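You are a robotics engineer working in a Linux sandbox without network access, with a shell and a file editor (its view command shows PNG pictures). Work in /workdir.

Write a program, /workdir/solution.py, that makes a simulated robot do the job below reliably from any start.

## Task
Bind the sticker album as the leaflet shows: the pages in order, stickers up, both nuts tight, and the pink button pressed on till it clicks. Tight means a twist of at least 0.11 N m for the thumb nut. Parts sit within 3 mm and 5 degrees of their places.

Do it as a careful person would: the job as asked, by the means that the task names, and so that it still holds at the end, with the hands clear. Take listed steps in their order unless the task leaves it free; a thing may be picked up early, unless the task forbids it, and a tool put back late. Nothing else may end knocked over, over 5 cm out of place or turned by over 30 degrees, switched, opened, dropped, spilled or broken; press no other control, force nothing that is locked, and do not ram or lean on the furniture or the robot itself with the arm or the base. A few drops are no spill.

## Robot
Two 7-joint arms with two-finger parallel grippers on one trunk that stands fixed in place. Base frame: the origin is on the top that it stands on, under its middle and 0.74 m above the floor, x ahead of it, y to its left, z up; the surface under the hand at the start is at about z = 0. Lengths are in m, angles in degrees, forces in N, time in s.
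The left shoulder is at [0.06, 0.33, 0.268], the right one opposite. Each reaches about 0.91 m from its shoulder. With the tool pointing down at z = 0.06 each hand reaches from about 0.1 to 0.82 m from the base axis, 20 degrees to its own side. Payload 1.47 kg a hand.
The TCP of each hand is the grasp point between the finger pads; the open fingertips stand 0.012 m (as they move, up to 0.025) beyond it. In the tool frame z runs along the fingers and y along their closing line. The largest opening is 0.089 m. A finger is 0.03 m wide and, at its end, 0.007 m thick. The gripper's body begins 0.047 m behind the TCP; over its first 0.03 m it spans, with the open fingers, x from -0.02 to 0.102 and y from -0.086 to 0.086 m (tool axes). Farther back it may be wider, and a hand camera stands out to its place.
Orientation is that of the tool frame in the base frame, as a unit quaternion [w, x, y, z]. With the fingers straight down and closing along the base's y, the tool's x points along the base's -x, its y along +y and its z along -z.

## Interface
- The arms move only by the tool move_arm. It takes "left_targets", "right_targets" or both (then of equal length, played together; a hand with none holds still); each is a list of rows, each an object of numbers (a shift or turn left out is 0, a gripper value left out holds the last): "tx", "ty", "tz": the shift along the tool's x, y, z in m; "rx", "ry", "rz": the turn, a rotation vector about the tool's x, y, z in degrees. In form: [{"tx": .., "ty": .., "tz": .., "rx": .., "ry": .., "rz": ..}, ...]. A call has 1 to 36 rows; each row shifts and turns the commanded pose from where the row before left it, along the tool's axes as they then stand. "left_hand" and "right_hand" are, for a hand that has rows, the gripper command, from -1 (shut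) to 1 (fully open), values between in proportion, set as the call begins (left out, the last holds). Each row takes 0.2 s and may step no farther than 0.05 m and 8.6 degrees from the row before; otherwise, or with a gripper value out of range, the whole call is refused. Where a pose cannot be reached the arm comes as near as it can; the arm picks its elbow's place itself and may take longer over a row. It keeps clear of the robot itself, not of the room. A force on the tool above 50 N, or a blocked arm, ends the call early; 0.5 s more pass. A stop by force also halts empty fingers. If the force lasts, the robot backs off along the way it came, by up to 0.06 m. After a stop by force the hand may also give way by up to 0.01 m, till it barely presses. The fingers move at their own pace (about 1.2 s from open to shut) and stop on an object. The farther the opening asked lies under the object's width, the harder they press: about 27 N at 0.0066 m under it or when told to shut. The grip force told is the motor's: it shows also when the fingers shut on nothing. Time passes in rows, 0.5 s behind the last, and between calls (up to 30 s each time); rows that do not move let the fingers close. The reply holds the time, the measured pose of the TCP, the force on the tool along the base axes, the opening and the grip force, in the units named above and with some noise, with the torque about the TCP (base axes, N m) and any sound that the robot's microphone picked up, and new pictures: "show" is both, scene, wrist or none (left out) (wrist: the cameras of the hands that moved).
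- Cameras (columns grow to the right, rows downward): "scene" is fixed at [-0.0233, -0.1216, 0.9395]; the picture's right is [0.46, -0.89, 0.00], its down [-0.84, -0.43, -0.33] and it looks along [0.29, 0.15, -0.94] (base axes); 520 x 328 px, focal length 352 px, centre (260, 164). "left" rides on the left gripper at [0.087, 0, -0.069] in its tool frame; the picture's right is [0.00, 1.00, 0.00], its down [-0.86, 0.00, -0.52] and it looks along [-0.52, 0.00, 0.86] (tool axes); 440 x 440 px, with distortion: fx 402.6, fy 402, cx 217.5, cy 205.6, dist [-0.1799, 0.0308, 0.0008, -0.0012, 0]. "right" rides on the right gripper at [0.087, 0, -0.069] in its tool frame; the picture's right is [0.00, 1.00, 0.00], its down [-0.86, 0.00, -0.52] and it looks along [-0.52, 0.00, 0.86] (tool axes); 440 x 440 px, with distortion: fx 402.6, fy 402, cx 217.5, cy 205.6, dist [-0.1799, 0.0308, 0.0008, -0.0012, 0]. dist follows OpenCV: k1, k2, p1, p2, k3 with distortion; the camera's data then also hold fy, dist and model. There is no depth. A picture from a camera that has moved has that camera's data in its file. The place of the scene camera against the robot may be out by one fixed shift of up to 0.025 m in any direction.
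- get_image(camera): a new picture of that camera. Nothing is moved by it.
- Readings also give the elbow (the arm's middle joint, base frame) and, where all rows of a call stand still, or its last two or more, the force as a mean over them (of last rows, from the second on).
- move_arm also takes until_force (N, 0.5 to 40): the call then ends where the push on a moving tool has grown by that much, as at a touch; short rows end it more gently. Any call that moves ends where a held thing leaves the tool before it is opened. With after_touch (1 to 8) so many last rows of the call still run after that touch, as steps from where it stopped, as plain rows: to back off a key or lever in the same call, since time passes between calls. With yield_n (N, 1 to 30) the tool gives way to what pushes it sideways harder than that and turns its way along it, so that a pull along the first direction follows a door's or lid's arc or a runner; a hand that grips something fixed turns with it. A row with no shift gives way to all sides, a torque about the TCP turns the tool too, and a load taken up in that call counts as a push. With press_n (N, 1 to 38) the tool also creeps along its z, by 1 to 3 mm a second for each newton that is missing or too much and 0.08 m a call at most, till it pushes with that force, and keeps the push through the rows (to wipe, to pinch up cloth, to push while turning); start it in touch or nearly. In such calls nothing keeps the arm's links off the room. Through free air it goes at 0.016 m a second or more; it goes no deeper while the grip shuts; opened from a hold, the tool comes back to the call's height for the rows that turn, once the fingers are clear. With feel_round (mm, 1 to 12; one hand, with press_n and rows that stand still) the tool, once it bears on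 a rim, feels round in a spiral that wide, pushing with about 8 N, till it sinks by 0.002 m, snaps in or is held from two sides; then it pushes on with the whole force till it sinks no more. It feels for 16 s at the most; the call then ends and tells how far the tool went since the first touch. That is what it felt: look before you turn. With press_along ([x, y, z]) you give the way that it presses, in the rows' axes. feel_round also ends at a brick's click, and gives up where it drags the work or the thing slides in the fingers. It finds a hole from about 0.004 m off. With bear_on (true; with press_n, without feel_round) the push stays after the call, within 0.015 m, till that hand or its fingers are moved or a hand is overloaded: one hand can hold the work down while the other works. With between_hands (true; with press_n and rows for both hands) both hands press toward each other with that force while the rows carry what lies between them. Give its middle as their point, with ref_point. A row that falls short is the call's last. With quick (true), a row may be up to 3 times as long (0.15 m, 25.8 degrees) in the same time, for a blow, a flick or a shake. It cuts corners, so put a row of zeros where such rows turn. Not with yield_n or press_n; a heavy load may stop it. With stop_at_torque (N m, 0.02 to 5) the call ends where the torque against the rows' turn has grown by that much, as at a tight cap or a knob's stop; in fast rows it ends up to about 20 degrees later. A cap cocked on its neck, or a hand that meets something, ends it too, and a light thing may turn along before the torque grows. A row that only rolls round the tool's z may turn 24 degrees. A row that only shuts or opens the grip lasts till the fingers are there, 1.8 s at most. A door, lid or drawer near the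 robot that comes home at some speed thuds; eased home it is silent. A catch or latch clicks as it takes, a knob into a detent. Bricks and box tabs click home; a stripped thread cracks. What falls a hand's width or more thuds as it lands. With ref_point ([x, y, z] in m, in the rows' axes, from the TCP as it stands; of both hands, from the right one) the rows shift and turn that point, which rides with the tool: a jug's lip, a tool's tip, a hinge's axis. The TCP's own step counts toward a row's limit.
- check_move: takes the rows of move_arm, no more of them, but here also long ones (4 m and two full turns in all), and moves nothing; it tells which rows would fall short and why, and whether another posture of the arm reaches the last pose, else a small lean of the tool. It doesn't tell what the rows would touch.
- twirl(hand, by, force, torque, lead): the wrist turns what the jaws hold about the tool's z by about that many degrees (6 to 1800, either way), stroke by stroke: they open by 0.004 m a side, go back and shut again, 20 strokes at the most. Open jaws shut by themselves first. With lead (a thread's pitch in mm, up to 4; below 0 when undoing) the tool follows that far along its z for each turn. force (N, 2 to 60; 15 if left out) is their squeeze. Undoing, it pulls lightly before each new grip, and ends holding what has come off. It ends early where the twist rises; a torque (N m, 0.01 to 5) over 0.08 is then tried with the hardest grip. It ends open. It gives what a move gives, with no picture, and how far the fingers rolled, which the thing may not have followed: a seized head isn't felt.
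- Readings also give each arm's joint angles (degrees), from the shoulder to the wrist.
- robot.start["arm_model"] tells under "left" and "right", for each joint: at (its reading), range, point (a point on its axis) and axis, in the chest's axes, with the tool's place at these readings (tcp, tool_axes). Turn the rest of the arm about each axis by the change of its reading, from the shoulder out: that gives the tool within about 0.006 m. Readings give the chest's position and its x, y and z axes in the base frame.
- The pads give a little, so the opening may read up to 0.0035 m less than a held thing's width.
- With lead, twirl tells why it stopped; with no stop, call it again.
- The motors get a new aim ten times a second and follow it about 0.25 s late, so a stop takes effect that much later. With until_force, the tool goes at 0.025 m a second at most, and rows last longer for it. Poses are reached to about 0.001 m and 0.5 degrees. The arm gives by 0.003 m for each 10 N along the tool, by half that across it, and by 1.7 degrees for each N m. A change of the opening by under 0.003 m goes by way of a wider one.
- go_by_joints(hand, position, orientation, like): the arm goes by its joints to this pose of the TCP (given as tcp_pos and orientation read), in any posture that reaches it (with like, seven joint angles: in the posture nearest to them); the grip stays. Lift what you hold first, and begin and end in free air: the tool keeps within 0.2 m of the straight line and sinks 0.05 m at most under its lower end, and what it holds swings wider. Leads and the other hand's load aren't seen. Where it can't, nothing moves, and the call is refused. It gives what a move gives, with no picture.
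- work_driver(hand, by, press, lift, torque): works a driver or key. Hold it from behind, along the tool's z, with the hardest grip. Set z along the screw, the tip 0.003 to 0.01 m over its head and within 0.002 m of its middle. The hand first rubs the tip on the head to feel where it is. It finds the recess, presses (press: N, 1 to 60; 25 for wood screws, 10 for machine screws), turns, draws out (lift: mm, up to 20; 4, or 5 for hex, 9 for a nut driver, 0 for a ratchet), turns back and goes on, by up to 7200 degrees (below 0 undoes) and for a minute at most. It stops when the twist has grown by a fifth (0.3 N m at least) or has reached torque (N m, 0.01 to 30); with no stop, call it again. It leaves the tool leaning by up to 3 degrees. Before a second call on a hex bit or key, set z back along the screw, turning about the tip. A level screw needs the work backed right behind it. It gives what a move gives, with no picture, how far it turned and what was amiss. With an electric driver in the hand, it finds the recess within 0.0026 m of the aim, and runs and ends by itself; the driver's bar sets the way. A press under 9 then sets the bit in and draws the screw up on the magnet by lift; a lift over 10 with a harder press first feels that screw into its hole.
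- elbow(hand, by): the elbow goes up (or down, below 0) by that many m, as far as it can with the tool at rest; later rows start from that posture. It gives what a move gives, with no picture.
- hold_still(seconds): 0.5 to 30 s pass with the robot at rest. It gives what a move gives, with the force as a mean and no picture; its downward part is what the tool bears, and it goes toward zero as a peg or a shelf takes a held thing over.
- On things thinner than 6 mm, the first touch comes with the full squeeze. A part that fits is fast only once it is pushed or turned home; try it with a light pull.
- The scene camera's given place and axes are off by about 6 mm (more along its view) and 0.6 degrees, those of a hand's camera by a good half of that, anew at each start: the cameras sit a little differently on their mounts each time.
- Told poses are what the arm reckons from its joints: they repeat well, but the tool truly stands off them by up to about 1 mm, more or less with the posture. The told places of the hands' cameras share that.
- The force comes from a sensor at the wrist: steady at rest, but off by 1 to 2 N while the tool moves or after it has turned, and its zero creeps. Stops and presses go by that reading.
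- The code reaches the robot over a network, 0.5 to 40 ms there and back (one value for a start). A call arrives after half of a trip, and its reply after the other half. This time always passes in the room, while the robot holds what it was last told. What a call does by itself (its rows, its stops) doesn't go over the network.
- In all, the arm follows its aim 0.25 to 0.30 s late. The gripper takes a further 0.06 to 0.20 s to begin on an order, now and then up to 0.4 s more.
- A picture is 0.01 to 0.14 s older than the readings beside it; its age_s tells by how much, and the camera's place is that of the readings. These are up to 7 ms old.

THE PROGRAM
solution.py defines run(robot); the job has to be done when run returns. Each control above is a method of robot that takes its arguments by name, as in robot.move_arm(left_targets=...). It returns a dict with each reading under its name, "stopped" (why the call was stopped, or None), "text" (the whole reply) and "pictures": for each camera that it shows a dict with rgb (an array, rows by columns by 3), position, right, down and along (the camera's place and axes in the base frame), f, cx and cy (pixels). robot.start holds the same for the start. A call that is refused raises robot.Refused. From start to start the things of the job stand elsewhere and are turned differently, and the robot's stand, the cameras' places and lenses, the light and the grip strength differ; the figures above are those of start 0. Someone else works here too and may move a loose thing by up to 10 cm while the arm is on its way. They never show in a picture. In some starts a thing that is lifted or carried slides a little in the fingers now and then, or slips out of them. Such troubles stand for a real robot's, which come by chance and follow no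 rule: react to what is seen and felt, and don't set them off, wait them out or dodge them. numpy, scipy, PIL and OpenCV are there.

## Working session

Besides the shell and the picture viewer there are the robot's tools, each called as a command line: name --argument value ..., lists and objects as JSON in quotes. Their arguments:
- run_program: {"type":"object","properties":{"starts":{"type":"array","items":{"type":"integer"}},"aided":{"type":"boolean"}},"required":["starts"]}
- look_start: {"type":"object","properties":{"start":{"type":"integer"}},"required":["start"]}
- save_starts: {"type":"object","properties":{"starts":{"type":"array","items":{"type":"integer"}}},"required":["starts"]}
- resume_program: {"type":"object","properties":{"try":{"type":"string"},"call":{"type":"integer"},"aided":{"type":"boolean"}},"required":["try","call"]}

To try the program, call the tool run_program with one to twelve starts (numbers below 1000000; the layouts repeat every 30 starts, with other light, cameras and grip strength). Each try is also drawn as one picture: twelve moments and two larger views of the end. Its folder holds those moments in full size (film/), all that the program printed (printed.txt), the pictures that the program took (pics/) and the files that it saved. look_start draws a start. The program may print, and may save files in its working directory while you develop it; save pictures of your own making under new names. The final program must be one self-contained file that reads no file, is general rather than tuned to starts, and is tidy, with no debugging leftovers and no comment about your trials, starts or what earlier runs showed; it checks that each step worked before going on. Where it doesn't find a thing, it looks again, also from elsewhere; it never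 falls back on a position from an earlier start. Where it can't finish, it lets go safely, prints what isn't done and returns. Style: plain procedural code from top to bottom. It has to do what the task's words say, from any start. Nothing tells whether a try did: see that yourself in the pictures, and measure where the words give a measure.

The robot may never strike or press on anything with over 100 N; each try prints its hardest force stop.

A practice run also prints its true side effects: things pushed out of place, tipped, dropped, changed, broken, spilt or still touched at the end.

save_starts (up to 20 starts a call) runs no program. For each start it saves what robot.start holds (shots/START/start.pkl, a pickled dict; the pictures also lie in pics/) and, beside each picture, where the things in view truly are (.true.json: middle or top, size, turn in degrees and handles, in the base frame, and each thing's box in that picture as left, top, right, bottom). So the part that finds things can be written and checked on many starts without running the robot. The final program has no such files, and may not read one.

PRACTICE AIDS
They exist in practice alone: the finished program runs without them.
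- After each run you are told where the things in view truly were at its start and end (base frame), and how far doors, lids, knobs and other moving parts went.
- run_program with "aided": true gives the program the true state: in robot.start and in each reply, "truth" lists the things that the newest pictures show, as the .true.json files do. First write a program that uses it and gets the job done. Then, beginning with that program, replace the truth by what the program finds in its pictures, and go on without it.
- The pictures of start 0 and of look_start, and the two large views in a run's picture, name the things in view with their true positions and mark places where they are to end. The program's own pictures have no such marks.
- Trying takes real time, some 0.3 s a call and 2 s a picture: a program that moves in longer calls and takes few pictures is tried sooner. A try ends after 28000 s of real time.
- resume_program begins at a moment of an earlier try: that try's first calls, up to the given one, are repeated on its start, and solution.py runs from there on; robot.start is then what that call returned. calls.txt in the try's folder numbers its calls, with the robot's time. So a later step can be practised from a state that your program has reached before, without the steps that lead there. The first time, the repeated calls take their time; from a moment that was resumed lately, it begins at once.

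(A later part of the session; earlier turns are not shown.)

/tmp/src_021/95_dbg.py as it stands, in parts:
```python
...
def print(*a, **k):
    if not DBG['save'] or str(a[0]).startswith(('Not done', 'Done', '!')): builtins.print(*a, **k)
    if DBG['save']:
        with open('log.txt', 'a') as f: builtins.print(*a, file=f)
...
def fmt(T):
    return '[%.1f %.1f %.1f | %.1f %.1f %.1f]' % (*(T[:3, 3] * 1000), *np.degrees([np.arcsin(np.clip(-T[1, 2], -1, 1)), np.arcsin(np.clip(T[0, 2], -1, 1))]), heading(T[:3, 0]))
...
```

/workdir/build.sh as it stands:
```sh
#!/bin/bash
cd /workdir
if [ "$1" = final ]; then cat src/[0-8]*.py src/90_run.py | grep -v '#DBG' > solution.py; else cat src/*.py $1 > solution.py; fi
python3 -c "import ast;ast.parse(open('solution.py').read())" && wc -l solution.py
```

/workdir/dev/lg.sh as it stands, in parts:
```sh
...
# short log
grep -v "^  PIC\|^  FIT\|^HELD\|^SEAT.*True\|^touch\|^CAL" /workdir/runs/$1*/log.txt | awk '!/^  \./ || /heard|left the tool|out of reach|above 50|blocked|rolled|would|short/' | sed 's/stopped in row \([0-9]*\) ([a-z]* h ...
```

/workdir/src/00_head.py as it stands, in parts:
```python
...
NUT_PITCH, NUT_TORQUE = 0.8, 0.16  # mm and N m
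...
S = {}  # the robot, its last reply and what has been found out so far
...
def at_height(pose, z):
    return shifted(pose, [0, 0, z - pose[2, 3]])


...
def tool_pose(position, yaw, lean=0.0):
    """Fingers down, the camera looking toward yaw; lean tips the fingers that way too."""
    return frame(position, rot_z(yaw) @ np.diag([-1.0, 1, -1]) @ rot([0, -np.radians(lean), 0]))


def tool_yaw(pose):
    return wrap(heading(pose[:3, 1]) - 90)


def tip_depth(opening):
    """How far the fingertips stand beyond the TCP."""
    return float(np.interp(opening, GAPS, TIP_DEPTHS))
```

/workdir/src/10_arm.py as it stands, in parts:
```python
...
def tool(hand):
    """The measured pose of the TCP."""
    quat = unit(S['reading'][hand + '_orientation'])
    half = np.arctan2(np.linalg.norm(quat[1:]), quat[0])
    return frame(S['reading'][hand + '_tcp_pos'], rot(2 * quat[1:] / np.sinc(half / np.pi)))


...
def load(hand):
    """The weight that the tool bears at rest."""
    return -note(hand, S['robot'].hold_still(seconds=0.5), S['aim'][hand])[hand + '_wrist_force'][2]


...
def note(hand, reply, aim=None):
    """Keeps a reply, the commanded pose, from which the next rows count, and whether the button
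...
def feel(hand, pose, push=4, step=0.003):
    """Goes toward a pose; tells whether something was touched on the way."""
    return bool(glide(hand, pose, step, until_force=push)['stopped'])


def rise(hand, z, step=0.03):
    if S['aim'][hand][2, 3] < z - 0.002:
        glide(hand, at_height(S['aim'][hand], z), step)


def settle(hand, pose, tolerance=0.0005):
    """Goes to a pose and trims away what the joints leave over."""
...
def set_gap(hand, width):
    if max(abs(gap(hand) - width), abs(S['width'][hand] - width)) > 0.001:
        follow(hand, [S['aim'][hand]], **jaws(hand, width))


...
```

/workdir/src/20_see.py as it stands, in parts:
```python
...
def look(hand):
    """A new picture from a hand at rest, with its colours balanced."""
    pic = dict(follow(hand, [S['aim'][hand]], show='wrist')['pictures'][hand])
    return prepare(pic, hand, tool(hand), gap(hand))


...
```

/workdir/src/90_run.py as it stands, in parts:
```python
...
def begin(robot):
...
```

```bash
cd /workdir && cat src/20_see.py
```

```text
# ---------------------------------------------------------------- pictures

def look(hand):
    """A new picture from a hand at rest, with its colours balanced."""
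    pic = dict(follow(hand, [S['aim'][hand]], show='wrist')['pictures'][hand])
    return prepare(pic, hand, tool(hand), gap(hand))


def prepare(pic, hand, pose, opening):
    rgb = pic['rgb'].astype(np.float32)
    bright = rgb.max(2)
    plain = (bright - rgb.min(2) < 0.35 * bright) & (bright > 60) & (bright < 245)
    if plain.mean() > 0.2:
        S['white'][hand] = np.median(rgb[plain] / rgb[plain].mean(1)[:, None], 0)
    balanced = rgb / S['white'][hand]
    balanced = np.where(rgb > 248, balanced.max(2, keepdims=True), balanced)  # overexposed channels
    u, _, v = np.linalg.svd(np.transpose([pic['right'], pic['down'], pic['along']]))
    pic.update(hand=hand, tool=pose, gap=opening, told=frame(pic['position'], u @ v),
               smooth=cv2.GaussianBlur(balanced, (0, 0), 0.8))
    dbg_pic(pic)  #DBG
    return pic


def camera(pic):
    """The camera's pose, with its mount's error taken out."""
    return nudge(pic['told'], S['mount'][pic['hand']])


def lens(pic):
    scale = 1 + S['mount'][pic['hand']][6]
    return np.array([pic['f'], pic['fy']]) * scale, np.array([pic['cx'], pic['cy']])


def project(pic, points):
    local = apply(inverse(camera(pic)), points)
    depth = np.maximum(local[..., 2], 1e-4)
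    x, y = np.clip(local[..., 0] / depth, -1, 1), np.clip(local[..., 1] / depth, -1, 1)
    k1, k2, p1, p2, k3 = pic['dist']
    r = x * x + y * y
    radial = 1 + r * (k1 + r * (k2 + r * k3))
    focal, centre = lens(pic)
    return centre + focal * np.stack([x * radial + 2 * p1 * x * y + p2 * (r + 2 * x * x),
                                      y * radial + 2 * p2 * x * y + p1 * (r + 2 * y * y)], -1)


def rays(pic, pixels):
    focal, centre = lens(pic)
    flat = ((np.asarray(pixels, float) - centre) / focal).reshape(-1, 1, 2)
    flat = cv2.undistortPoints(flat, np.eye(3), np.asarray(pic['dist'], float))[:, 0]
    return np.c_[flat, np.ones(len(flat))] @ camera(pic)[:3, :3].T


def on_plane(pic, pixels, z):
    eye, directions = camera(pic)[:3, 3], rays(pic, pixels)
    return eye + directions * ((z - eye[2]) / np.minimum(directions[:, 2], -0.05))[:, None]


def sample(image, pixels):
    pixels = pixels.reshape(len(pixels), -1, 2).astype(np.float32)
    return cv2.remap(image, pixels[..., 0], pixels[..., 1], cv2.INTER_LINEAR,
                     borderMode=cv2.BORDER_REPLICATE)


def in_view(pic, points, margin=0.001):
    """Which points lie in the picture and not behind a finger."""
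    pixels = project(pic, points)
    seen = np.all((pixels > 4) & (pixels < np.array(pic['rgb'].shape[1::-1]) - 5), axis=1)
    back = inverse(pic['tool'])
    eye, ends = apply(back, camera(pic)[:3, 3]), apply(back, points)
    tip = tip_depth(pic['gap'])
    for x in np.linspace(-FINGER_HALF - margin, FINGER_HALF + margin, 12):
        share = (x - eye[0]) / np.minimum(ends[:, 0] - eye[0], -1e-6)
        _, y, z = (eye + share[:, None] * (ends - eye)).T
        thickness = np.interp(tip - z, [0.012, 0.016, 0.04], [0.007, 0.012, 0.03])
        across = np.abs(y) - pic['gap'] / 2
        seen &= ~((share < 1.02) & (z < tip + margin) & (across > -margin)
                  & (across < thickness + margin))
    return seen


def coloured(image, name):
    """Which pixels have a part's colour."""
    hue, spread, least, most = COLOUR[name]
    hsv = cv2.cvtColor(image / 255, cv2.COLOR_RGB2HSV)
    return ((np.abs(wrap(hsv[..., 0] - hue)) < spread) & (hsv[..., 1] > least)
            & (hsv[..., 1] <= most) & (hsv[..., 2] > 0.12))


def share_coloured(pic, name, points):
    """The share of these points that show the part's colour; nan if few are in view."""
    seen = in_view(pic, points)
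    if seen.sum() < 0.2 * len(points):
        return np.nan
    return coloured(sample(pic['smooth'], project(pic, points[seen])), name).mean()


def patches(pic, name):
    """The outlines of the patches that have a part's colour."""
    mask = coloured(pic['smooth'], name).astype(np.uint8)
    mask = cv2.morphologyEx(mask, cv2.MORPH_CLOSE, np.ones((3, 3), np.uint8))
    mask = cv2.morphologyEx(mask, cv2.MORPH_OPEN, np.ones((3, 3), np.uint8))
    contours = cv2.findContours(mask, cv2.RETR_EXTERNAL, cv2.CHAIN_APPROX_NONE)[0]
    return [c[:, 0] for c in contours if cv2.contourArea(c) > 30]


# ---------------------------------------------------------------- seeing flat parts

def rest_height(name):
    """The height of a part's top as it is laid out."""
    return BOARD_Z + THICK[name] + (0 if name == 'back' else SUPPORT_HEIGHT)


def pictured_share(pic, name, pose, x):
    """How much of a lengthwise band is taken up by stickers or the label."""
    band = grid(x + np.array([-0.002, 0, 0.002]), np.linspace(-0.05, 0.05, 40))
    return 1 - share_coloured(pic, name, apply(pose, band))


def shows_margin(pic, name, pose, ends=()):
    """Whether the plain margin along the holes, and that at these ends, has this part's colour."""
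    width = HALF_WIDTH[name] - 0.004
    bands = [grid(np.linspace(0, width, 12), [end * 0.056]) for end in ends if name != 'bar']
    spine = grid([width], np.linspace(-0.055, 0.055, 30))
    return (share_coloured(pic, name, apply(pose, spine)) > 0.5
            and not any(share_coloured(pic, name, apply(pose, band)) < 0.4 for band in bands))


def fit_patch(pic, name, contour, guess):
    """Lifts and tilts a rough pose till the part's outline lies on a patch's. Gives the share of
    the outline that agrees, and the pose."""
    eye, directions = camera(pic)[:3, 3], rays(pic, contour[::max(1, len(contour) // 100)])
    spread = np.array([0.01, 0.01, 0.006, 0.08, 0.08, 0.1])

    def outside(change):
        back = inverse(nudge(guess, change) @ frame([0, 0, -THICK[name] / 2]))
        start, ways = apply(back, eye), directions @ back[:3, :3].T
        local = start[:2] - ways[:, :2] * start[2] / np.minimum(ways[:, 2:], -0.05)
        return (np.abs(local) - [HALF_WIDTH[name], HALF_LENGTH]).max(1)

    change = np.zeros(6)
    for soft in (0.004, 0.0015):
        change = least_squares(lambda x: np.r_[softened(outside(x) / soft), 0.7 * x / spread],
                               change, x_scale=spread, max_nfev=15).x
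    pose = nudge(guess, change)
    corners = project(pic, apply(pose, grid([-1, 1], [-1, 1]) * [HALF_WIDTH[name], HALF_LENGTH, 0]))
    length = np.abs(corners - corners[[1, 3, 0, 2]]).max(1).sum()
    return np.mean(np.abs(outside(change)) < 0.0025) * max(1, len(contour) / length), pose


def patch_pose(pic, name, contour):
    """The rough pose of a flat part that makes this patch, lying or leaning, or None."""
    fits = []
    for roll in np.radians((0, 30, -30, 55, -55)):
        z = rest_height(name) + 0.5 * HALF_WIDTH[name] * abs(roll)
        ground = on_plane(pic, contour, z)[:, :2].astype(np.float32)
        middle, size, angle = cv2.minAreaRect(ground * 1000)
        if size[0] > size[1]:
            size, angle = size[::-1], angle + 90
        if 90 < size[1] < 170 and 0.45 < size[0] / 2000 / HALF_WIDTH[name] < 2.2:
            turn = rot_z(wrap(2 * angle) / 2) @ rot([0, roll, 0])
            share, pose = fit_patch(pic, name, contour, frame([*np.divide(middle, 1000), z], turn))
            fits.append((share - 0.05 * abs(roll), pose))
            if share > 0.85 and slant(pose[:3, 2]) < 10:
                break
    share, pose = max(fits, key=lambda fit: fit[0], default=(0, None))
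    return pose if share > 0.6 else None


def spot_flats(pic, name):
    """Rough poses of the things in a picture that look like this part, face up. Stickers and label
    lie off the middle, away from the holes; the bar and the back are plain."""
    found = []
    for contour in patches(pic, name):
        pose = patch_pose(pic, name, contour)
        if pose is None or not on_table(pose[:3, 3], -0.02) or not -0.012 < pose[2, 3] < 0.06:
            continue
        near, far = (pictured_share(pic, name, pose, x * HALF_WIDTH[name]) for x in (-0.46, 0.46))
        if name in ('bar', 'back'):
            if near < 0.25 and far < 0.25:
                found.append(pose)
        elif abs(near - far) > 0.2:
            found.append(pose @ frame([0, 0, 0], rot_z(180 * (far > near))))
    return found


def on_table(position, margin=0.0):
    """Whether a place lies before the leaflet, whose drawings have the parts' colours."""
    limit = S['middle'][0] + 0.21 if 'middle' in S else 0.55
    return 0 < position[0] < limit + margin and abs(position[1]) < 0.7


def outline(name):
    """Points along the rim of a flat part's top face, and their outward directions."""
    width, points, normals = HALF_WIDTH[name], [], []
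    for side in (-1, 1):
        for y in np.arange(-0.057, 0.058, 0.002):
            if side > 0 or abs(y - TAB_Y.get(name, 1)) > 0.013:
                points.append([side * width, y, 0])
                normals.append([side, 0, 0])
        for x in np.arange(0.002 - width, width - 0.0019, 0.001):
            points.append([x, side * HALF_LENGTH, 0])
            normals.append([0, side, 0])
    return np.array(points, float), np.array(normals, float)


def edge_offsets(slope, weight, offsets):
    """Where each row of slope has its best peak, and whether that is a true edge."""
    a, b, c = slope[:, :-2], slope[:, 1:-1], slope[:, 2:]
    merit = b * (weight * np.ones_like(slope))[:, 1:-1] * ((b >= a) & (b >= c))
    best = np.arange(len(slope)), merit.argmax(1)
    a, b, c = a[best], b[best], c[best]
    between = 0.25 * (a - c) / np.minimum(a - 2 * b + c, -1e-6)
    return offsets[1:-1][best[1]] + between, merit[best] > 1


def off_colour(profiles, colour):
    """How far pixels are from a colour in light or shade."""
    light = np.clip(profiles @ colour / (colour @ colour), 0.4, 1.3)
    return np.linalg.norm(profiles - light[..., None] * colour, axis=-1)


def teal(profiles):
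    return np.maximum(profiles[..., 2] - profiles[..., 0], 0)


def flat_edges(pic, name, pose, reach, rim):
    """Pairs points of a part's outline with the edges found near them in the picture. The
    outline is its silhouette or, with rim, that of its top face, for a part in the stack."""
    points, normals = outline(name)
    inner = apply(pose, points - 0.0025 * normals)
    if not rim:
        eye = apply(inverse(pose), camera(pic)[:3, 3])
        points[((eye - points) * normals).sum(1) > 0, 2] -= THICK[name]
    seen = in_view(pic, apply(pose, points))
    if seen.sum() < 20:
        return None
    points, normals, inner = points[seen], normals[seen], project(pic, inner[seen])
    pixels = project(pic, apply(pose, points))
    along = project(pic, apply(pose, points + 1e-4 * np.cross([0, 0, 1], normals))) - pixels
    across = along[:, ::-1] * [1, -1] / np.linalg.norm(along, axis=1)[:, None]
    across *= np.sign((across * (project(pic, apply(pose, points + 1e-4 * normals)) - pixels))
                      .sum(1))[:, None]
    own = coloured(sample(pic['smooth'], inner), name)[:, 0]
    if own.sum() < 10:
        return None
    colour = np.median(sample(pic['smooth'], inner)[own, 0], 0)
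    offsets = np.arange(-reach - 0.5, reach + 0.6, 0.5)
    inside, before, after = (
        sample(pic['smooth'], pixels[:, None] + across[:, None] * (offsets + shift)[:, None])
        for shift in (-2.5, -0.5, 0.5))
    if name == 'back':
        slope, weight, offsets = teal(before) - teal(after), 1, offsets + 0.3
    elif rim:
        slope = np.linalg.norm(after - before, axis=-1)
        weight = np.exp(-((inside - colour) ** 2).sum(-1) / (0.09 * colour @ colour))
    else:
        slope = off_colour(after, colour) - off_colour(before, colour)
        weight = 1 / (1 + (off_colour(inside, colour) / (0.08 * np.linalg.norm(colour))) ** 4)
    exact, good = edge_offsets(slope, weight, offsets)
    if good.sum() < 15:
        return None
    return points[good], (pixels + across * exact[:, None])[good], across[good], len(points)


def softened(errors):
    """Errors with the outliers tamed."""
    return np.sign(errors) * np.sqrt(np.log1p(errors ** 2))


def edge_misses(pic, pose, edges):
    points, pixels, across, _ = edges
    return ((project(pic, apply(pose, points)) - pixels) * across).sum(1)


def fit_flat(pic, name, guess, spread, rim=False, searches=(16, 8, 4, 3)):
    """Fits a part's outline to a picture. spread tells how far each of the six coordinates may
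    be from the guess. Gives the pose and the share of the visible outline that agrees."""
    spread = np.r_[spread[:3], np.radians(spread[3:])]
    change = np.zeros(6)
    for reach in searches:
        edges = flat_edges(pic, name, nudge(guess, change), reach, rim)
        if edges is None:
            return guess, 0.0
        soft = max(0.5, reach / 5)

        def misses(x):
            errors = edge_misses(pic, nudge(guess, x), edges) / soft
            return np.r_[softened(errors), 2 * x / spread]

        change = least_squares(misses, change, x_scale=spread, max_nfev=20).x
    pose = nudge(guess, change)
    score = (np.abs(edge_misses(pic, pose, edges)) < 1).sum() / edges[3]
    dbg_fit(pic, name, pose, edges, score)  #DBG
    return pose, score


# ---------------------------------------------------------------- finding the album

def view_pose(target, yaw, height):
    """The upright tool's pose at this height that has the target in the picture's middle."""
    pose = tool_pose([target[0], target[1], height], yaw)
    return pose @ frame([0.6 * (height + 0.069 - target[2]) - 0.087, 0, 0])


def find_album():
    """Roughly finds the album's back in its jig."""
    park('right')
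    for x, y in ((0.3, 0.05), (0.26, -0.05), (0.36, 0.15), (0.3, -0.15), (0.2, 0.05)):
        travel('left', tool_pose([x, y, 0.3], 0, -15))
        found = spot_flats(look('left'), 'back')
        if found:
            pose = min(found, key=lambda pose: pose[0, 3])
            S['middle'] = np.r_[pose[:2, 3], rest_height('back')]
            S['album'] = dict.fromkeys(SIDE, frame(S['middle'], rot_z(heading(pose[:3, 0]))))
            return
    raise Trouble("the album's back was not found")


def calibrate(hand):
    """Views the album's back from several sides and touches it. That gives the error of the
    camera's mount and the back's pose as this arm reckons it."""
    side, album, pics = SIDE[hand], S['album'][hand], []
    yaw = heading(album[:3, 0])
    set_gap(hand, FULL_GAP)
    for turn, height, dx, dy in ((90, 0.24, 0, 0.07), (20, 0.1, 0.025, 0), (180, 0.1, -0.025, 0),
                                 (90, 0.1, 0.03, 0), (90, 0.1, -0.03, 0)):
        pose = view_pose(album[:3, 3] + [dx, side * dy, 0], yaw + side * turn, height)
        (glide if pics else travel)(hand, pose)
        pics.append(look(hand))
    S['views'].append(pics[0])
    rough = [min(spot_flats(pic, 'back'), default=album,
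                 key=lambda pose: np.linalg.norm(pose[:3, 3] - album[:3, 3])) for pic in pics]
    rough = [fit_flat(pic, 'back', pose, (0.01, 0.01, 0.005, 3, 3, 5), True)[0]
             for pic, pose in zip(pics, rough)]
    edges = [flat_edges(pic, 'back', pose, 3, True) for pic, pose in zip(pics, rough)]
    if any(e is None for e in edges):
        return False

    width, middle = 0.02, np.mean([pose[:3, 3] for pose in rough], 0)
    level = tool_pose(middle + [0, 0, tip_depth(width)], yaw + 90 * side)
    glide(hand, at_height(level, 0.09), **jaws(hand, width))
    feel(hand, at_height(level, album[2, 3] + tip_depth(width) + 0.005), step=0.005)
    touched = feel(hand, at_height(level, album[2, 3] + tip_depth(width) - 0.005), 3, 0.001)
    z = tool(hand)[2, 3] - tip_depth(gap(hand))
    print('touch', touched, z)  #DBG
    rise(hand, 0.1)
    if not touched or abs(z - album[2, 3]) > 0.004:
        return False

    def album_at(x):
        return frame([middle[0] + x[7], middle[1] + x[8], z], rot_z(yaw + np.degrees(x[9])))

    spread = np.array([0.003] * 3 + [0.005] * 3 + [0.007, 0.02, 0.02, 0.1])

    def misses(x):
        S['mount'][hand] = x[:7]
        errors = [edge_misses(pic, album_at(x), e) for pic, e in zip(pics, edges)]
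        return np.r_[0.25 * softened(np.concatenate(errors)), x / spread]

    best = least_squares(misses, np.zeros(10), x_scale=spread).x
    error = np.median(np.abs(misses(best))) / 0.25
    S['album'][hand] = S['jig'][hand] = album_at(best)
    S['middle'] = S['album'][hand][:3, 3]
    print('CAL', hand, best[:3] * 1000, np.degrees(best[3:6]), best[6], fmt(album_at(best)), 'err %.2f' % error)  #DBG
    return error < 0.7


def track_posts(pic):
    """Finds the posts' tips by their outlines, since the album can shift in its jig."""
    jig, rim = S['jig'][pic['hand']], []
    eye = apply(inverse(jig), camera(pic)[:3, 3])
    for y in (-POST_Y, POST_Y):
        tip = np.array([POST_X, y, POST_HEIGHT - POST_RADIUS])
        side = unit(np.cross(tip - eye, [0, 0, 1]))
        end = unit(np.cross(side, tip - eye))
        rim += [(tip - [0, 0, down], sign * side)
                for down in np.linspace(0.001, 0.005, 4) for sign in (-1, 1)]
        rim += [(tip, np.cos(a) * side + np.sin(a) * end) for a in np.linspace(0, np.pi, 9)]
    axes, normals = np.transpose(rim, (1, 0, 2))
    shifts = grid(*[np.linspace(-0.0032, 0.0032, 33)] * 2)
    inner, outer = (
        sample(pic['smooth'], project(pic, apply(jig, shifts[:, None] + axes + radius * normals)))
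        for radius in (POST_RADIUS - 0.0005, POST_RADIUS + 0.0005))
    shift = shifts[np.sqrt(np.linalg.norm(inner - outer, axis=-1)).mean(1).argmax()]
    print('POSTS %.1f %.1f  %.2f' % (*shift[:2] * 1000, share_coloured(pic, 'nut', apply(jig, axes + shift))))  #DBG
    if share_coloured(pic, 'nut', apply(jig, axes + shift)) > 0.6:
        shift = shift * (np.linalg.norm(shift) > 0.0009)
        S['album'] = {hand: pose @ frame(shift) for hand, pose in S['jig'].items()}


def overviews():
    """Camera poses that between them show the whole table before the leaflet."""
    x, y = S['middle'][:2]
    for hand, dx, dy, yaw, height in (
            ('left', 0.0, 0.0, 90, 0.3), ('right', 0.0, 0.0, -90, 0.3),
            ('left', 0.0, 0.0, 0, 0.3), ('left', -0.12, 0.0, 180, 0.25),
            ('left', 0.05, 0.25, 0, 0.3), ('right', 0.05, -0.25, 0, 0.3),
            ('left', -0.1, 0.3, 130, 0.25), ('right', -0.1, -0.25, -130, 0.25),
            ('left', 0.1, 0.0, 0, 0.2), ('left', 0.0, 0.35, 70, 0.3)):
        pose = view_pose([x + dx, y + dy, 0], yaw, height)
        if has_room(pose, FULL_GAP) and reaches(hand, pose):
            yield hand, pose


def sightings(spot):
    """Yields what spot finds, first in the pictures at hand, then in new ones from all round."""
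    for pic in S['views'][::-1]:
        yield from spot(pic)
    S['views'] = []
    for hand, pose in overviews():
        set_gap(hand, FULL_GAP)
        if travel(hand, pose):
            S['views'].append(look(hand))
            yield from spot(S['views'][-1])
```

```bash
cd /workdir && cat > dev/x10.py <<'EOF'
def tr(robot, tag):
    r = robot.get_image(camera='scene')
    print('!', tag, [(t['name'][:9], [round(v * 1000, 1) for v in (t.get('middle') or t.get('top'))]) for t in r['truth'] if any(k in t['name'] for k in ('nut', 'bar', 'cover', 'back'))])
def run(robot):
    begin(robot)
    hand = 'left'
    S['width'][hand] = 0.009
    print('!', robot.start['text'][:900])
    r = robot.get_image(camera='scene'); print('!', r['truth'][:2])
    tr(robot, 'tap'); look(hand)
    touch = S['aim'][hand]
    rise(hand, touch[2, 3] + 0.005, 0.004)
    print('! load', load(hand), fmt(tool(hand)), S['reading']['left_wrist_force'])
    tr(robot, 'lift'); look(hand)
    feel(hand, touch, 6, 0.001)
    print('! back', fmt(tool(hand)), S['reading']['left_wrist_force'])
    tr(robot, 'back'); look(hand)
    set_gap(hand, 0.028)
    tr(robot, 'open'); look(hand)
EOF
./build.sh dev/x10.py
```

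```text
1703 solution.py
```

resume_program --try "040_start606" --call 338 --aided true

```text
start 606: the program crashed; ended at 603 s after 2 calls; force stops 0; side effects: album nut0 is still touched; picture: runs/042_start606/film.png
truly, at the start (base frame, m): sticker page middle [0.322, -0.164, 0.018], turned -90.0 degrees; sticker page middle [0.422, 0.286, 0.018], turned -90.0 degrees; sticker page middle [0.222, -0.164, 0.018], turned -90.0 degrees; sticker page middle [0.222, 0.286, 0.018], turned -90.0 degrees; sticker page middle [0.422, -0.164, 0.018], turned -90.0 degrees; sticker page middle [0.322, 0.286, 0.018], turned -90.0 degrees; album cover middle [0.432, 0.061, 0.021], turned -90.0 degrees; spine bar middle [0.207, 0.061, 0.02], turned -90.0 degrees; thumb nut middle [0.148, 0.227, 0.007], turned -140.0 degrees; thumb nut middle [0.407, -0.039, 0.016], turned 12.0 degrees; press button middle [0.49, -0.036, 0.01], turned -16.0 degrees; album back middle [0.322, 0.061, 0.027], turned -90.0 degrees; cream project board middle [0.322, 0.061, 0.009], turned -90.0 degrees; sticker album leaflet middle [0.622, 0.051, 0.133], turned -92.0 degrees
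truly, at the end (base frame, m): sticker page middle [0.319, 0.062, 0.016], turned -90.0 degrees; sticker page middle [0.32, 0.062, 0.018], turned -90.0 degrees; sticker page middle [0.319, 0.062, 0.021], turned -90.0 degrees; sticker page middle [0.319, 0.062, 0.023], turned -90.0 degrees; sticker page middle [0.319, 0.062, 0.025], turned -90.0 degrees; sticker page middle [0.319, 0.062, 0.028], turned -90.0 degrees; album cover middle [0.323, 0.061, 0.033], turned -90.0 degrees; spine bar middle [0.34, 0.061, 0.035], turned -90.0 degrees; thumb nut middle [0.34, 0.102, 0.05], turned -132.0 degrees; thumb nut middle [0.34, 0.022, 0.044], turned 32.0 degrees; press button middle [0.49, -0.036, 0.01], turned -17.0 degrees; album back middle [0.323, 0.062, 0.029], turned -90.0 degrees; cream project board middle [0.322, 0.061, 0.009], turned -90.0 degrees; sticker album leaflet middle [0.622, 0.051, 0.133], turned -92.0 degrees; ball of twine middle [0.662, -0.45, 0.035], turned 90.0 degrees
! clock: 603.2
left_tcp_pos: [0.3403, 0.1005, 0.0692]
left_orientation: [0.001, -0.706, 0.708, 0.001]
left_wrist_force: [0.1, -1.1, -2.5]
left_torque: [0.01, -0.04, 0.02]
left_finger_gap: 0.0183
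left_gripper_force: 25.2
left_joint angles: [24.3, -3.1, 15.3, 150.5, 1.3, 32.6, -51.6]
left_elbow: [0.0858, 0.303, 0.5629]
right_tcp_pos: [0.4696, -0.3402, 0.3798]
right_orientation: [-0.001, 0.708, 0.707, 0.001]
right_wrist_force: [0.2, 0.3, -0.2]
right_torque: [-0.04, 0.02, -0.03]
right_finger_gap: 0.0307
right_gripper_force: 0.0
right_joint angles: [0.2, -12.5, -1.5, 105.2, -0.2, 87.3, -91.1]
right_elbow: [0.048, -0.3311, 0.565]
left joints allow a turn about the tool's z of: [120.0, -230.0]
chest position: [-0.0001, -0.0, 0.268]
chest axes: [[1.0, 0.0, 0.0], [0.0, 1.0, 0.0], [0.0, 0.0, 1.0]]
stopped in row 14 (left hand): the force on the tool changed by as much as was asked; the commanded pos
! [{'name': 'sticker page', 'centre': [0.319, 0.062, 0.016], 'size': [0.12, 0.059, 0.002], 'yaw': -90.0, 'tilt': 0, 'foot_top_z': [0.014, 0.017]}, {'name': 'sticker page', 'centre': [0.32, 0.062, 0.018], 'size': [0.12, 0.059, 0.002], 'yaw': -90.0, 'tilt': 0, 'foot_top_z': [0.016, 0.02]}]
Traceback (most recent call last):
  File "solution.py", line 1694, in run
    tr(robot, 'tap'); look(hand)
    ~~^^^^^^^^^^^^^^
  File "solution.py", line 1687, in tr
    print('!', tag, [(t['name'][:9], [round(v * 1000, 1) for v in (t.get('middle') or t.get('top'))]) for t in r['truth'] if any(k in t['name'] for k in ('nut', 'bar', 'cover', 'back'))])
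                                                                   ^^^^^^^^^^^^^^^^^^^^^^^^^^^^^^^
TypeError: 'NoneType' object is not iterable
```

```bash
cd /workdir && sed -i "s/(t.get('middle') or t.get('top'))/t['centre']/; s/for t in r\['truth'\] if any/for t in r['truth'] if any/; s/(t\['name'\]\[:9\], /(t['name'][:9], t['tilt'], t['yaw'], /" dev/x10.py && sed -i "/robot.start\['text'\]/d; /r\['truth'\]\[:2\]/d" dev/x10.py && cat >> dev/x10.py <<'EOF'
    pose = tool_pose(tool(hand)[:3, 3], tool_yaw(tool(hand)))
    pose = at_height(pose, 0.0127 + 0.024 + 0.0035 + tip_depth(0.019))
    settle(hand, pose)
    tr(robot, 'settled')
    for i in range(3):
        r = note(hand, robot.twirl(hand=hand, by=240, torque=NUT_TORQUE, lead=NUT_PITCH)); print('!', r['stopped'], fmt(tool(hand)))
        tr(robot, 'twirled')
EOF
./build.sh dev/x10.py
```

```text
1708 solution.py
```

resume_program --try "040_start606" --call 338 --aided true

```text
start 606: the program ran to its end; ended at 683 s after 21 calls; force stops 0; side effects: none; picture: runs/043_start606/film.png
truly, at the start (base frame, m): sticker page middle [0.322, -0.164, 0.018], turned -90.0 degrees; sticker page middle [0.422, 0.286, 0.018], turned -90.0 degrees; sticker page middle [0.222, -0.164, 0.018], turned -90.0 degrees; sticker page middle [0.222, 0.286, 0.018], turned -90.0 degrees; sticker page middle [0.422, -0.164, 0.018], turned -90.0 degrees; sticker page middle [0.322, 0.286, 0.018], turned -90.0 degrees; album cover middle [0.432, 0.061, 0.021], turned -90.0 degrees; spine bar middle [0.207, 0.061, 0.02], turned -90.0 degrees; thumb nut middle [0.148, 0.227, 0.007], turned -140.0 degrees; thumb nut middle [0.407, -0.039, 0.016], turned 12.0 degrees; press button middle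 [0.49, -0.036, 0.01], turned -16.0 degrees; album back middle [0.322, 0.061, 0.027], turned -90.0 degrees; cream project board middle [0.322, 0.061, 0.009], turned -90.0 degrees; sticker album leaflet middle [0.622, 0.051, 0.133], turned -92.0 degrees
truly, at the end (base frame, m): sticker page middle [0.318, 0.067, 0.016], turned -91.0 degrees; sticker page middle [0.319, 0.066, 0.018], turned -91.0 degrees; sticker page middle [0.318, 0.066, 0.021], turned -91.0 degrees; sticker page middle [0.319, 0.066, 0.023], turned -91.0 degrees; sticker page middle [0.319, 0.066, 0.026], turned -91.0 degrees; sticker page middle [0.319, 0.066, 0.028], turned -91.0 degrees; album cover middle [0.322, 0.065, 0.033], turned -91.0 degrees; spine bar middle [0.339, 0.065, 0.035], turned -91.0 degrees; thumb nut middle [0.34, 0.105, 0.049], turned -137.0 degrees; thumb nut middle [0.338, 0.025, 0.044], turned 31.0 degrees; press button middle [0.491, -0.036, 0.01], turned -18.0 degrees; album back middle [0.322, 0.066, 0.029], turned -91.0 degrees; cream project board middle [0.322, 0.061, 0.009], turned -90.0 degrees; sticker album leaflet middle [0.622, 0.051, 0.133], turned -92.0 degrees; ball of twine middle [0.662, -0.45, 0.035], turned 90.0 degrees
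! tap [('album cov', 0, -90.0, [323.0, 61.0, 33.0]), ('spine bar', 0, -90.0, [340.0, 61.0, 35.0]), ('thumb nut', 0, -132.0, [340.0, 102.0, 50.0]), ('thumb nut', 0, 32.0, [340.0, 22.0, 44.0]), ('album bac', 0, -90.0, [323.0, 62.0, 29.0])]
! load 1.1 [341.3 100.5 74.7 | -0.2 0.0 -90.2] [0.4, 0.2, -1.1]
! lift [('album cov', 4, -92.0, [323.0, 63.0, 36.0]), ('spine bar', 4, -91.0, [340.0, 63.0, 38.0]), ('thumb nut', 4, -133.0, [341.0, 102.0, 55.0]), ('thumb nut', 4, 30.0, [339.0, 22.0, 45.0]), ('album bac', 4, -91.0, [323.0, 64.0, 31.0])]
! back [340.2 101.7 70.4 | -0.1 -0.1 -90.2] [-1.1, 1.4, 0.6]
! back [('album cov', 2, -91.0, [322.0, 63.0, 33.0]), ('spine bar', 2, -91.0, [339.0, 63.0, 36.0]), ('thumb nut', 2, -134.0, [340.0, 103.0, 51.0]), ('thumb nut', 2, 31.0, [338.0, 23.0, 44.0]), ('album bac', 2, -91.0, [322.0, 64.0, 29.0])]
! open [('album cov', 2, -91.0, [322.0, 63.0, 33.0]), ('spine bar', 2, -91.0, [339.0, 63.0, 35.0]), ('thumb nut', 2, -134.0, [340.0, 102.0, 51.0]), ('thumb nut', 2, 31.0, [338.0, 23.0, 44.0]), ('album bac', 2, -91.0, [322.0, 63.0, 29.0])]
! settled [('album cov', 2, -91.0, [322.0, 63.0, 33.0]), ('spine bar', 2, -91.0, [339.0, 63.0, 35.0]), ('thumb nut', 2, -134.0, [340.0, 102.0, 51.0]), ('thumb nut', 2, 31.0, [338.0, 23.0, 44.0]), ('album bac', 2, -91.0, [322.0, 63.0, 29.0])]
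! None [340.0 103.4 65.6 | -0.6 -0.0 -152.7]
! twirled [('album cov', 2, -91.0, [322.0, 64.0, 33.0]), ('spine bar', 2, -91.0, [339.0, 64.0, 35.0]), ('thumb nut', 2, -17.0, [340.0, 104.0, 50.0]), ('thumb nut', 2, 31.0, [339.0, 24.0, 44.0]), ('album bac', 2, -91.0, [322.0, 65.0, 29.0])]
! None [339.7 103.9 65.7 | 0.0 -0.0 -32.9]
! twirled [('album cov', 2, -91.0, [322.0, 64.0, 33.0]), ('spine bar', 2, -90.0, [339.0, 64.0, 35.0]), ('thumb nut', 2, 103.0, [340.0, 104.0, 50.0]), ('thumb nut', 2, 31.0, [339.0, 24.0, 44.0]), ('album bac', 2, -91.0, [322.0, 65.0, 29.0])]
! None [339.9 104.3 65.9 | 0.5 0.3 -92.9]
! twirled [('album cov', 2, -91.0, [322.0, 65.0, 33.0]), ('spine bar', 2, -91.0, [339.0, 65.0, 35.0]), ('thumb nut', 2, -137.0, [340.0, 105.0, 49.0]), ('thumb nut', 2, 31.0, [338.0, 25.0, 44.0]), ('album bac', 2, -91.0, [322.0, 66.0, 29.0])]
```

```bash
cd /workdir && grep -h "^TAP\|^LOAD" runs/03[3-9]*/log.txt runs/041*/log.txt | awk '/^LOAD/{l=$2; getline n; print "LOAD",l; print n; next}{print}' | awk '{print}' | sed 's/np.float64//' | tr '\n' ';' | sed 's/\[0. 0. 0.\]//g; s/TAP //g' | cut -c1-3000; echo; for f in $(grep -l "^LOAD" runs/*/log.txt); do echo == $f; grep -B5 -A2 "^LOAD" $f | cut -c1-150; done | head -120
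```

```text
nut  4.7 [0.3 2.5 0.5];nut  4.3 [0.2 0.8 0.5];button  4.7 [-0.4 -0.2  0.6];nut  3.7 [-0.4  0.3  0.5];nut  4.1 [-0.2 -0.1  0.3];button  4.7 [ 0.  -0.1  0.3];nut  4.0 [ 0.  -0.7  0.8];nut  4.3 [-0.3  0.1  0. ];button  4.7 [0.2 0.5 0.8];nut  4.1 [ 0.1 -0.4  0.5];nut  2.9 [-0.1 -1.1 -1.8];nut [1.6 0.  0. ] 0.7 [0.  0.3 0.5];nut [0.8  1.39 0.  ] 0.7 [ 0.3  0.7 -0.5];nut [-0.8   1.39  0.  ] 1.5 [ 0.5 -0.4 -0.3];nut [-1.6  0.   0. ] 1.5 [ 0.5  0.4 -0.7];nut [-0.8  -1.39  0.  ] 0.8 [ 0.5  0.  -1.6];nut [ 0.8  -1.39  0.  ] 0.9 [ 0.1  0.2 -1.5];nut [3. 0. 0.] 0.8 [-0.1  0.8  0.5];nut [2.6 1.5 0. ] 0.6 [-0.2  0.4 -1.2];nut [1.5 2.6 0. ] 0.8 [-0.2  0.9  0.2];nut [0. 3. 0.] 0.9 [ 0.   0.3 -1.5];nut [-1.5  2.6  0. ] 0.9 [ 0.   0.6 -1.3];nut [-2.6  1.5  0. ] 1.0 [-0.3  0.  -1.1];nut [-3.  0.  0.] 0.8 [-0.3  0.2 -1.4];nut [-2.6 -1.5  0. ] 2.3 [ 0.2  0.3 -0.8];nut [-1.5 -2.6  0. ] 4.2 [ 0.7  0.8 -0.3];button  5.1 [ 0.2 -0.4  0.5];nut  4.2 [0.  0.6 0.3];nut  4.5 [0.1 0.2 0.6];button  4.6 [-0.2 -0.1  0.5];nut  4.2 [0.1 0.1 0.9];nut  4.2 [-0.3  0.1  0.4];button  4.9 [-0.2 -0.2  0.3];nut  3.9 [-0.2 -0.1  0.4];nut  4.0 [-0.4  0.3 -0.2];nut  4.4 [ 0.1 -0.6  0.2];button  5.1 [ 0.  -0.3  0.4];nut  3.8 [-0.3  0.3  0.5];nut  2.4 [-0.8  0.2 -2.1];nut [1.6 0.  0. ] 0.3 [-0.1 -0.1 -1.7];nut [0.8  1.39 0.  ] 0.3 [-0.5  0.4 -1. ];nut [-0.8   1.39  0.  ] 0.9 [ 0.3  0.5 -0.7];nut [-1.6  0.   0. ] 1.0 [-0.1  0.4 -1.2];nut [-0.8  -1.39  0.  ] 3.6 [ 0.1  0.  -1.3];button  5.0 [ 0.2 -0.4  0.6];nut  4.3 [0.  0.3 0.7];nut  4.3 [ 0.2 -0.3  0.5];button  4.8 [0.3 0.3 0.2];nut  3.9 [ 0.  -0.1  0.8];nut  4.5 [-0.1  0.2  0.4];button  4.9 [ 0.1 -0.1  0.5];nut  4.0 [-0.5  0.2  0.9];nut  1.0 [-0.5 -0.2  0.2];nut [1.6 0.  0. ] 0.2 [-0.3 -0.1  0.8];nut [0.8  1.39 0.  ] 0.3 [-0.2  0.4  0.8];nut [-0.8   1.39  0.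  ] None [-1.  -0.7  5.1];nut  8.9 [-0.2 -0.1 -1.5];nut  8.8 [ 0.   0.  -1.2];nut  10.2 [ 0.1 -0.2 -1.9];nut  9.0 [-0.1 -0.2 -1.9];nut  4.4;button  4.8;nut  4.3;button  4.8;nut  3.9;nut  0.4;LOAD 0.0;nut [1.6 0.  0. ] 0.4;LOAD 0.1;nut [0.8  1.39 0.  ] 1.0;LOAD 0.8;nut [-0.8   1.39  0.  ] 2.7;LOAD 0.5;nut [-1.6  0.   0. ] 1.0;LOAD 0.9;nut [-0.8  -1.39  0.  ] -0.7;LOAD 1.8;button  4.0;nut  3.8;nut  4.1;nut  3.9;nut  4.3;button  4.8;nut  4.1;nut  3.9;button  4.9;nut  3.7;nut  4.4;button  5.0;nut  4.0;nut  4.2;button  5.0;nut  3.9;nut  4.6;button  4.7;nut  3.9;nut  4.5;button  4.8;nut  4.0;nut  4.2;button  5.0;nut  4.0;nut  4.5;button  5.0;nut  3.8;nut  4.0;nut  4.3;button  4.8;nut  3.9;nut  4.2;button  5.0;nut  4.0;nut  4.2;button  4.7;nut  4.3;nut  4.1;button  5.0;nut  4.1;nut  4.2;button  4.9;

== runs/037_start244/log.txt
  .114 604s r settle<tap [388.6 98.2 79.7] y-90 s0 e [-0.2 -0.1  0.3] F [0.0, 0.0, -0.2] g18.4/21 el-0.22 J4,7=111,-28 J5,6=-14,46 
  .115 607s r feel<tap [389.0 98.2 71.0] y-90 s0 e [ 0.2 -0.1  0. ] F [-0.2, -0.2, 0.7] g18.4/22 el-0.22 J4,7=111,-28 J5,6=-14,45 stopped in row 13 (r
TAP nut [0. 0. 0.] 0.4
  .116 608s r rise<has_caught [388.7 97.9 76.0] y-90 s0 e [-0.1 -0.4  0. ] F [0.0, 0.0, -0.2] g18.4/22 el-0.22 J4,7=111,-28 J5,6=-14,45 
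  .117 609s r load<has_caught [388.8 97.8 75.9] y-90 s0 e [-0.  -0.5 -0.1] F [0.0, 0.1, -0.2] g18.4/22 el-0.22 J4,7=111,-28 J5,6=-14,45 
LOAD 0.0
  .118 610s r rise<set_on_pin [388.5 98.1 79.8] y-90 s0 e [-0.3 -0.2  0.4] F [-0.1, 0.2, -0.4] g18.4/22 el-0.22 J4,7=111,-28 J5,6=-14,46 
  .119 611s r settle<tap [390.2 97.8 79.4] y-90 s0 e [-0.2 -0.5  0. ] F [-0.2, 0.0, -0.2] g18.4/22 el-0.22 J4,7=111,-28 J5,6=-14,46 
  .120 612s r settle<tap [390.1 98.3 79.3] y-90 s0 e [-0.3 -0.  -0.1] F [-0.1, -0.1, 0.0] g18.4/22 el-0.22 J4,7=111,-28 J5,6=-14,46 
  .121 615s r feel<tap [389.8 98.5 71.0] y-90 s0 e [-0.6  0.2 -0. ] F [0.0, -0.3, 0.5] g18.4/21 el-0.22 J4,7=111,-28 J5,6=-14,45 stopped in row 13 (ri
TAP nut [1.6 0.  0. ] 0.4
  .122 616s r rise<has_caught [390.7 98.5 76.5] y-90 s0 e [0.3 0.2 0.5] F [0.1, 0.0, -0.1] g18.4/22 el-0.22 J4,7=111,-28 J5,6=-14,46 
  .123 617s r load<has_caught [390.6 98.3 76.0] y-90 s0 e [ 0.2 -0.  -0. ] F [0.0, 0.1, -0.3] g18.4/22 el-0.22 J4,7=111,-28 J5,6=-14,46 
LOAD 0.1
  .124 617s r rise<set_on_pin [390.4 98.2 79.6] y-90 s0 e [-0.  -0.1  0.2] F [0.1, 0.2, -0.2] g18.4/22 el-0.22 J4,7=111,-28 J5,6=-14,46 
  .125 618s r settle<tap [389.3 99.2 79.2] y-90 s0 e [-0.3 -0.5 -0.2] F [0.0, 0.0, -0.2] g18.4/22 el-0.22 J4,7=111,-28 J5,6=-14,46 
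--
  .131 626s r feel<tap [389.4 100.5 67.2] y-90 s0 e [-0.2  0.8  0. ] F [-0.4, 1.1, 0.7] g18.4/22 el-0.22 J4,7=111,-27 J5,6=-15,44 stopped in row 17 (r
FAKE shallow
TAP nut [0.8  1.39 0.  ] 1.0
  .132 628s r rise<has_caught [389.0 100.6 73.0] y-90 s0 e [-0.6  0.9  0.8] F [0.1, 0.1, -1.5] g18.4/23 el-0.22 J4,7=111,-28 J5,6=-14,45 
  .133 628s r load<has_caught [389.3 99.6 72.8] y-90 s0 e [-0.3 -0.1  0.6] F [0.0, 0.6, -1.0] g18.4/23 el-0.22 J4,7=111,-28 J5,6=-14,45 
LOAD 0.8
  .134 630s r rise<set_on_pin [388.8 100.7 79.9] y-90 s0 e [-0.8  1.   0.5] F [-0.1, 0.0, -1.6] g18.4/22 el-0.22 J4,7=110,-28 J5,6=-14,46 
  .135 630s r settle<tap [387.8 100.3 79.9] y-90 s0 e [-0.2  0.6  0.5] F [0.1, 0.3, -1.7] g18.4/22 el-0.22 J4,7=111,-28 J5,6=-14,46 
--
  .140 634s r settle<tap [389.0 99.6 79.1] y-90 s0 e [ 1.  -0.1 -0.3] F [-0.2, 0.0, -1.6] g18.4/22 el-0.22 J4,7=111,-28 J5,6=-14,46 
  .141 638s r feel<tap [388.5 100.3 68.7] y-90 s0 e [0.5 0.6 0. ] F [0.2, 0.0, -1.6] g18.4/23 el-0.22 J4,7=111,-27 J5,6=-14,45 stopped in row 14 (righ
TAP nut [-0.8   1.39  0.  ] 2.7
  .142 639s r rise<has_caught [388.3 99.5 74.6] y-90 s0 e [ 0.3 -0.2  0.9] F [0.0, 0.5, -1.1] g18.4/22 el-0.22 J4,7=111,-28 J5,6=-14,45 
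  .143 640s r load<has_caught [388.3 99.6 74.3] y-90 s0 e [ 0.3 -0.1  0.6] F [-0.1, 0.3, -0.7] g18.4/22 el-0.22 J4,7=111,-28 J5,6=-14,45 
LOAD 0.5
  .144 641s r rise<set_on_pin [388.2 99.5 80.0] y-90 s0 e [ 0.2 -0.2  0.6] F [0.0, 0.0, -1.9] g18.4/22 el-0.22 J4,7=111,-28 J5,6=-14,46 
  .145 642s r settle<tap [387.6 98.2 80.1] y-90 s0 e [ 0.4 -0.1  0.7] F [0.0, 0.0, -1.6] g18.4/22 el-0.22 J4,7=111,-28 J5,6=-14,46 
  .146 643s r settle<tap [387.3 98.2 79.5] y-90 s0 e [ 0.1 -0.1  0.1] F [-0.2, 0.2, -1.6] g18.4/22 el-0.22 J4,7=111,-28 J5,6=-14,46 
  .147 646s r feel<tap [387.8 99.9 70.4] y-90 s0 e [0.6 1.6 0. ] F [-0.3, 2.5, -0.7] g18.4/22 el-0.22 J4,7=111,-28 J5,6=-14,45 stopped in row 14 (righ
TAP nut [-1.6  0.   0. ] 1.0
  .148 647s r rise<has_caught [387.6 97.9 75.0] y-90 s0 e [ 0.4 -0.4 -0.4] F [0.3, 0.7, -1.2] g18.4/22 el-0.22 J4,7=111,-28 J5,6=-14,45 
  .149 648s r load<has_caught [387.5 98.1 74.8] y-90 s0 e [ 0.3 -0.2 -0.6] F [0.1, -0.1, -1.1] g18.4/22 el-0.22 J4,7=111,-28 J5,6=-14,45 
LOAD 0.9
  .150 649s r rise<set_on_pin [387.2 98.0 79.2] y-90 s0 e [-0.  -0.3 -0.2] F [-0.1, -0.2, -1.9] g18.4/22 el-0.22 J4,7=111,-28 J5,6=-14,46 
  .151 650s r settle<tap [388.4 96.7 78.7] y-90 s0 e [ 0.4 -0.3 -0.7] F [0.3, -0.1, -1.9] g18.4/22 el-0.22 J4,7=111,-28 J5,6=-14,45 
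--
  .154 652s r settle<tap [388.3 96.8 79.4] y-90 s0 e [ 0.3 -0.2  0. ] F [0.2, 0.5, -1.6] g18.4/23 el-0.23 J4,7=111,-28 J5,6=-14,46 
  .155 655s r feel<tap [388.2 98.9 72.1] y-90 s0 e [0.2 1.9 0. ] F [-0.1, 2.5, -0.2] g18.4/22 el-0.22 J4,7=111,-28 J5,6=-14,45 stopped in row 12 (righ
TAP nut [-0.8  -1.39  0.  ] -0.7
  .156 656s r rise<has_caught [388.5 96.7 76.6] y-90 s0 e [ 0.5 -0.3 -0.5] F [0.0, 1.2, -1.1] g18.4/22 el-0.22 J4,7=111,-28 J5,6=-14,45 
  .157 657s r load<has_caught [388.5 96.6 76.9] y-90 s0 e [ 0.5 -0.4 -0.2] F [-0.1, 0.1, -2.0] g18.4/22 el-0.22 J4,7=111,-28 J5,6=-14,45 
LOAD 1.8
  .158 659s r feel<has_caught [388.2 98.0 73.6] y-90 s0 e [0.2 1.  1.5] F [0.8, 2.5, 1.0] g18.4/22 el-0.22 J4,7=111,-28 J5,6=-14,45 
  .159 660s r set_gap<put_on_pin [388.2 96.6 72.5] y-90 s0 e [ 0.2 -0.4  0.4] F [0.1, 0.0, 0.0] g27.6/0 el-0.22 J4,7=112,-28 J5,6=-14,45 
```

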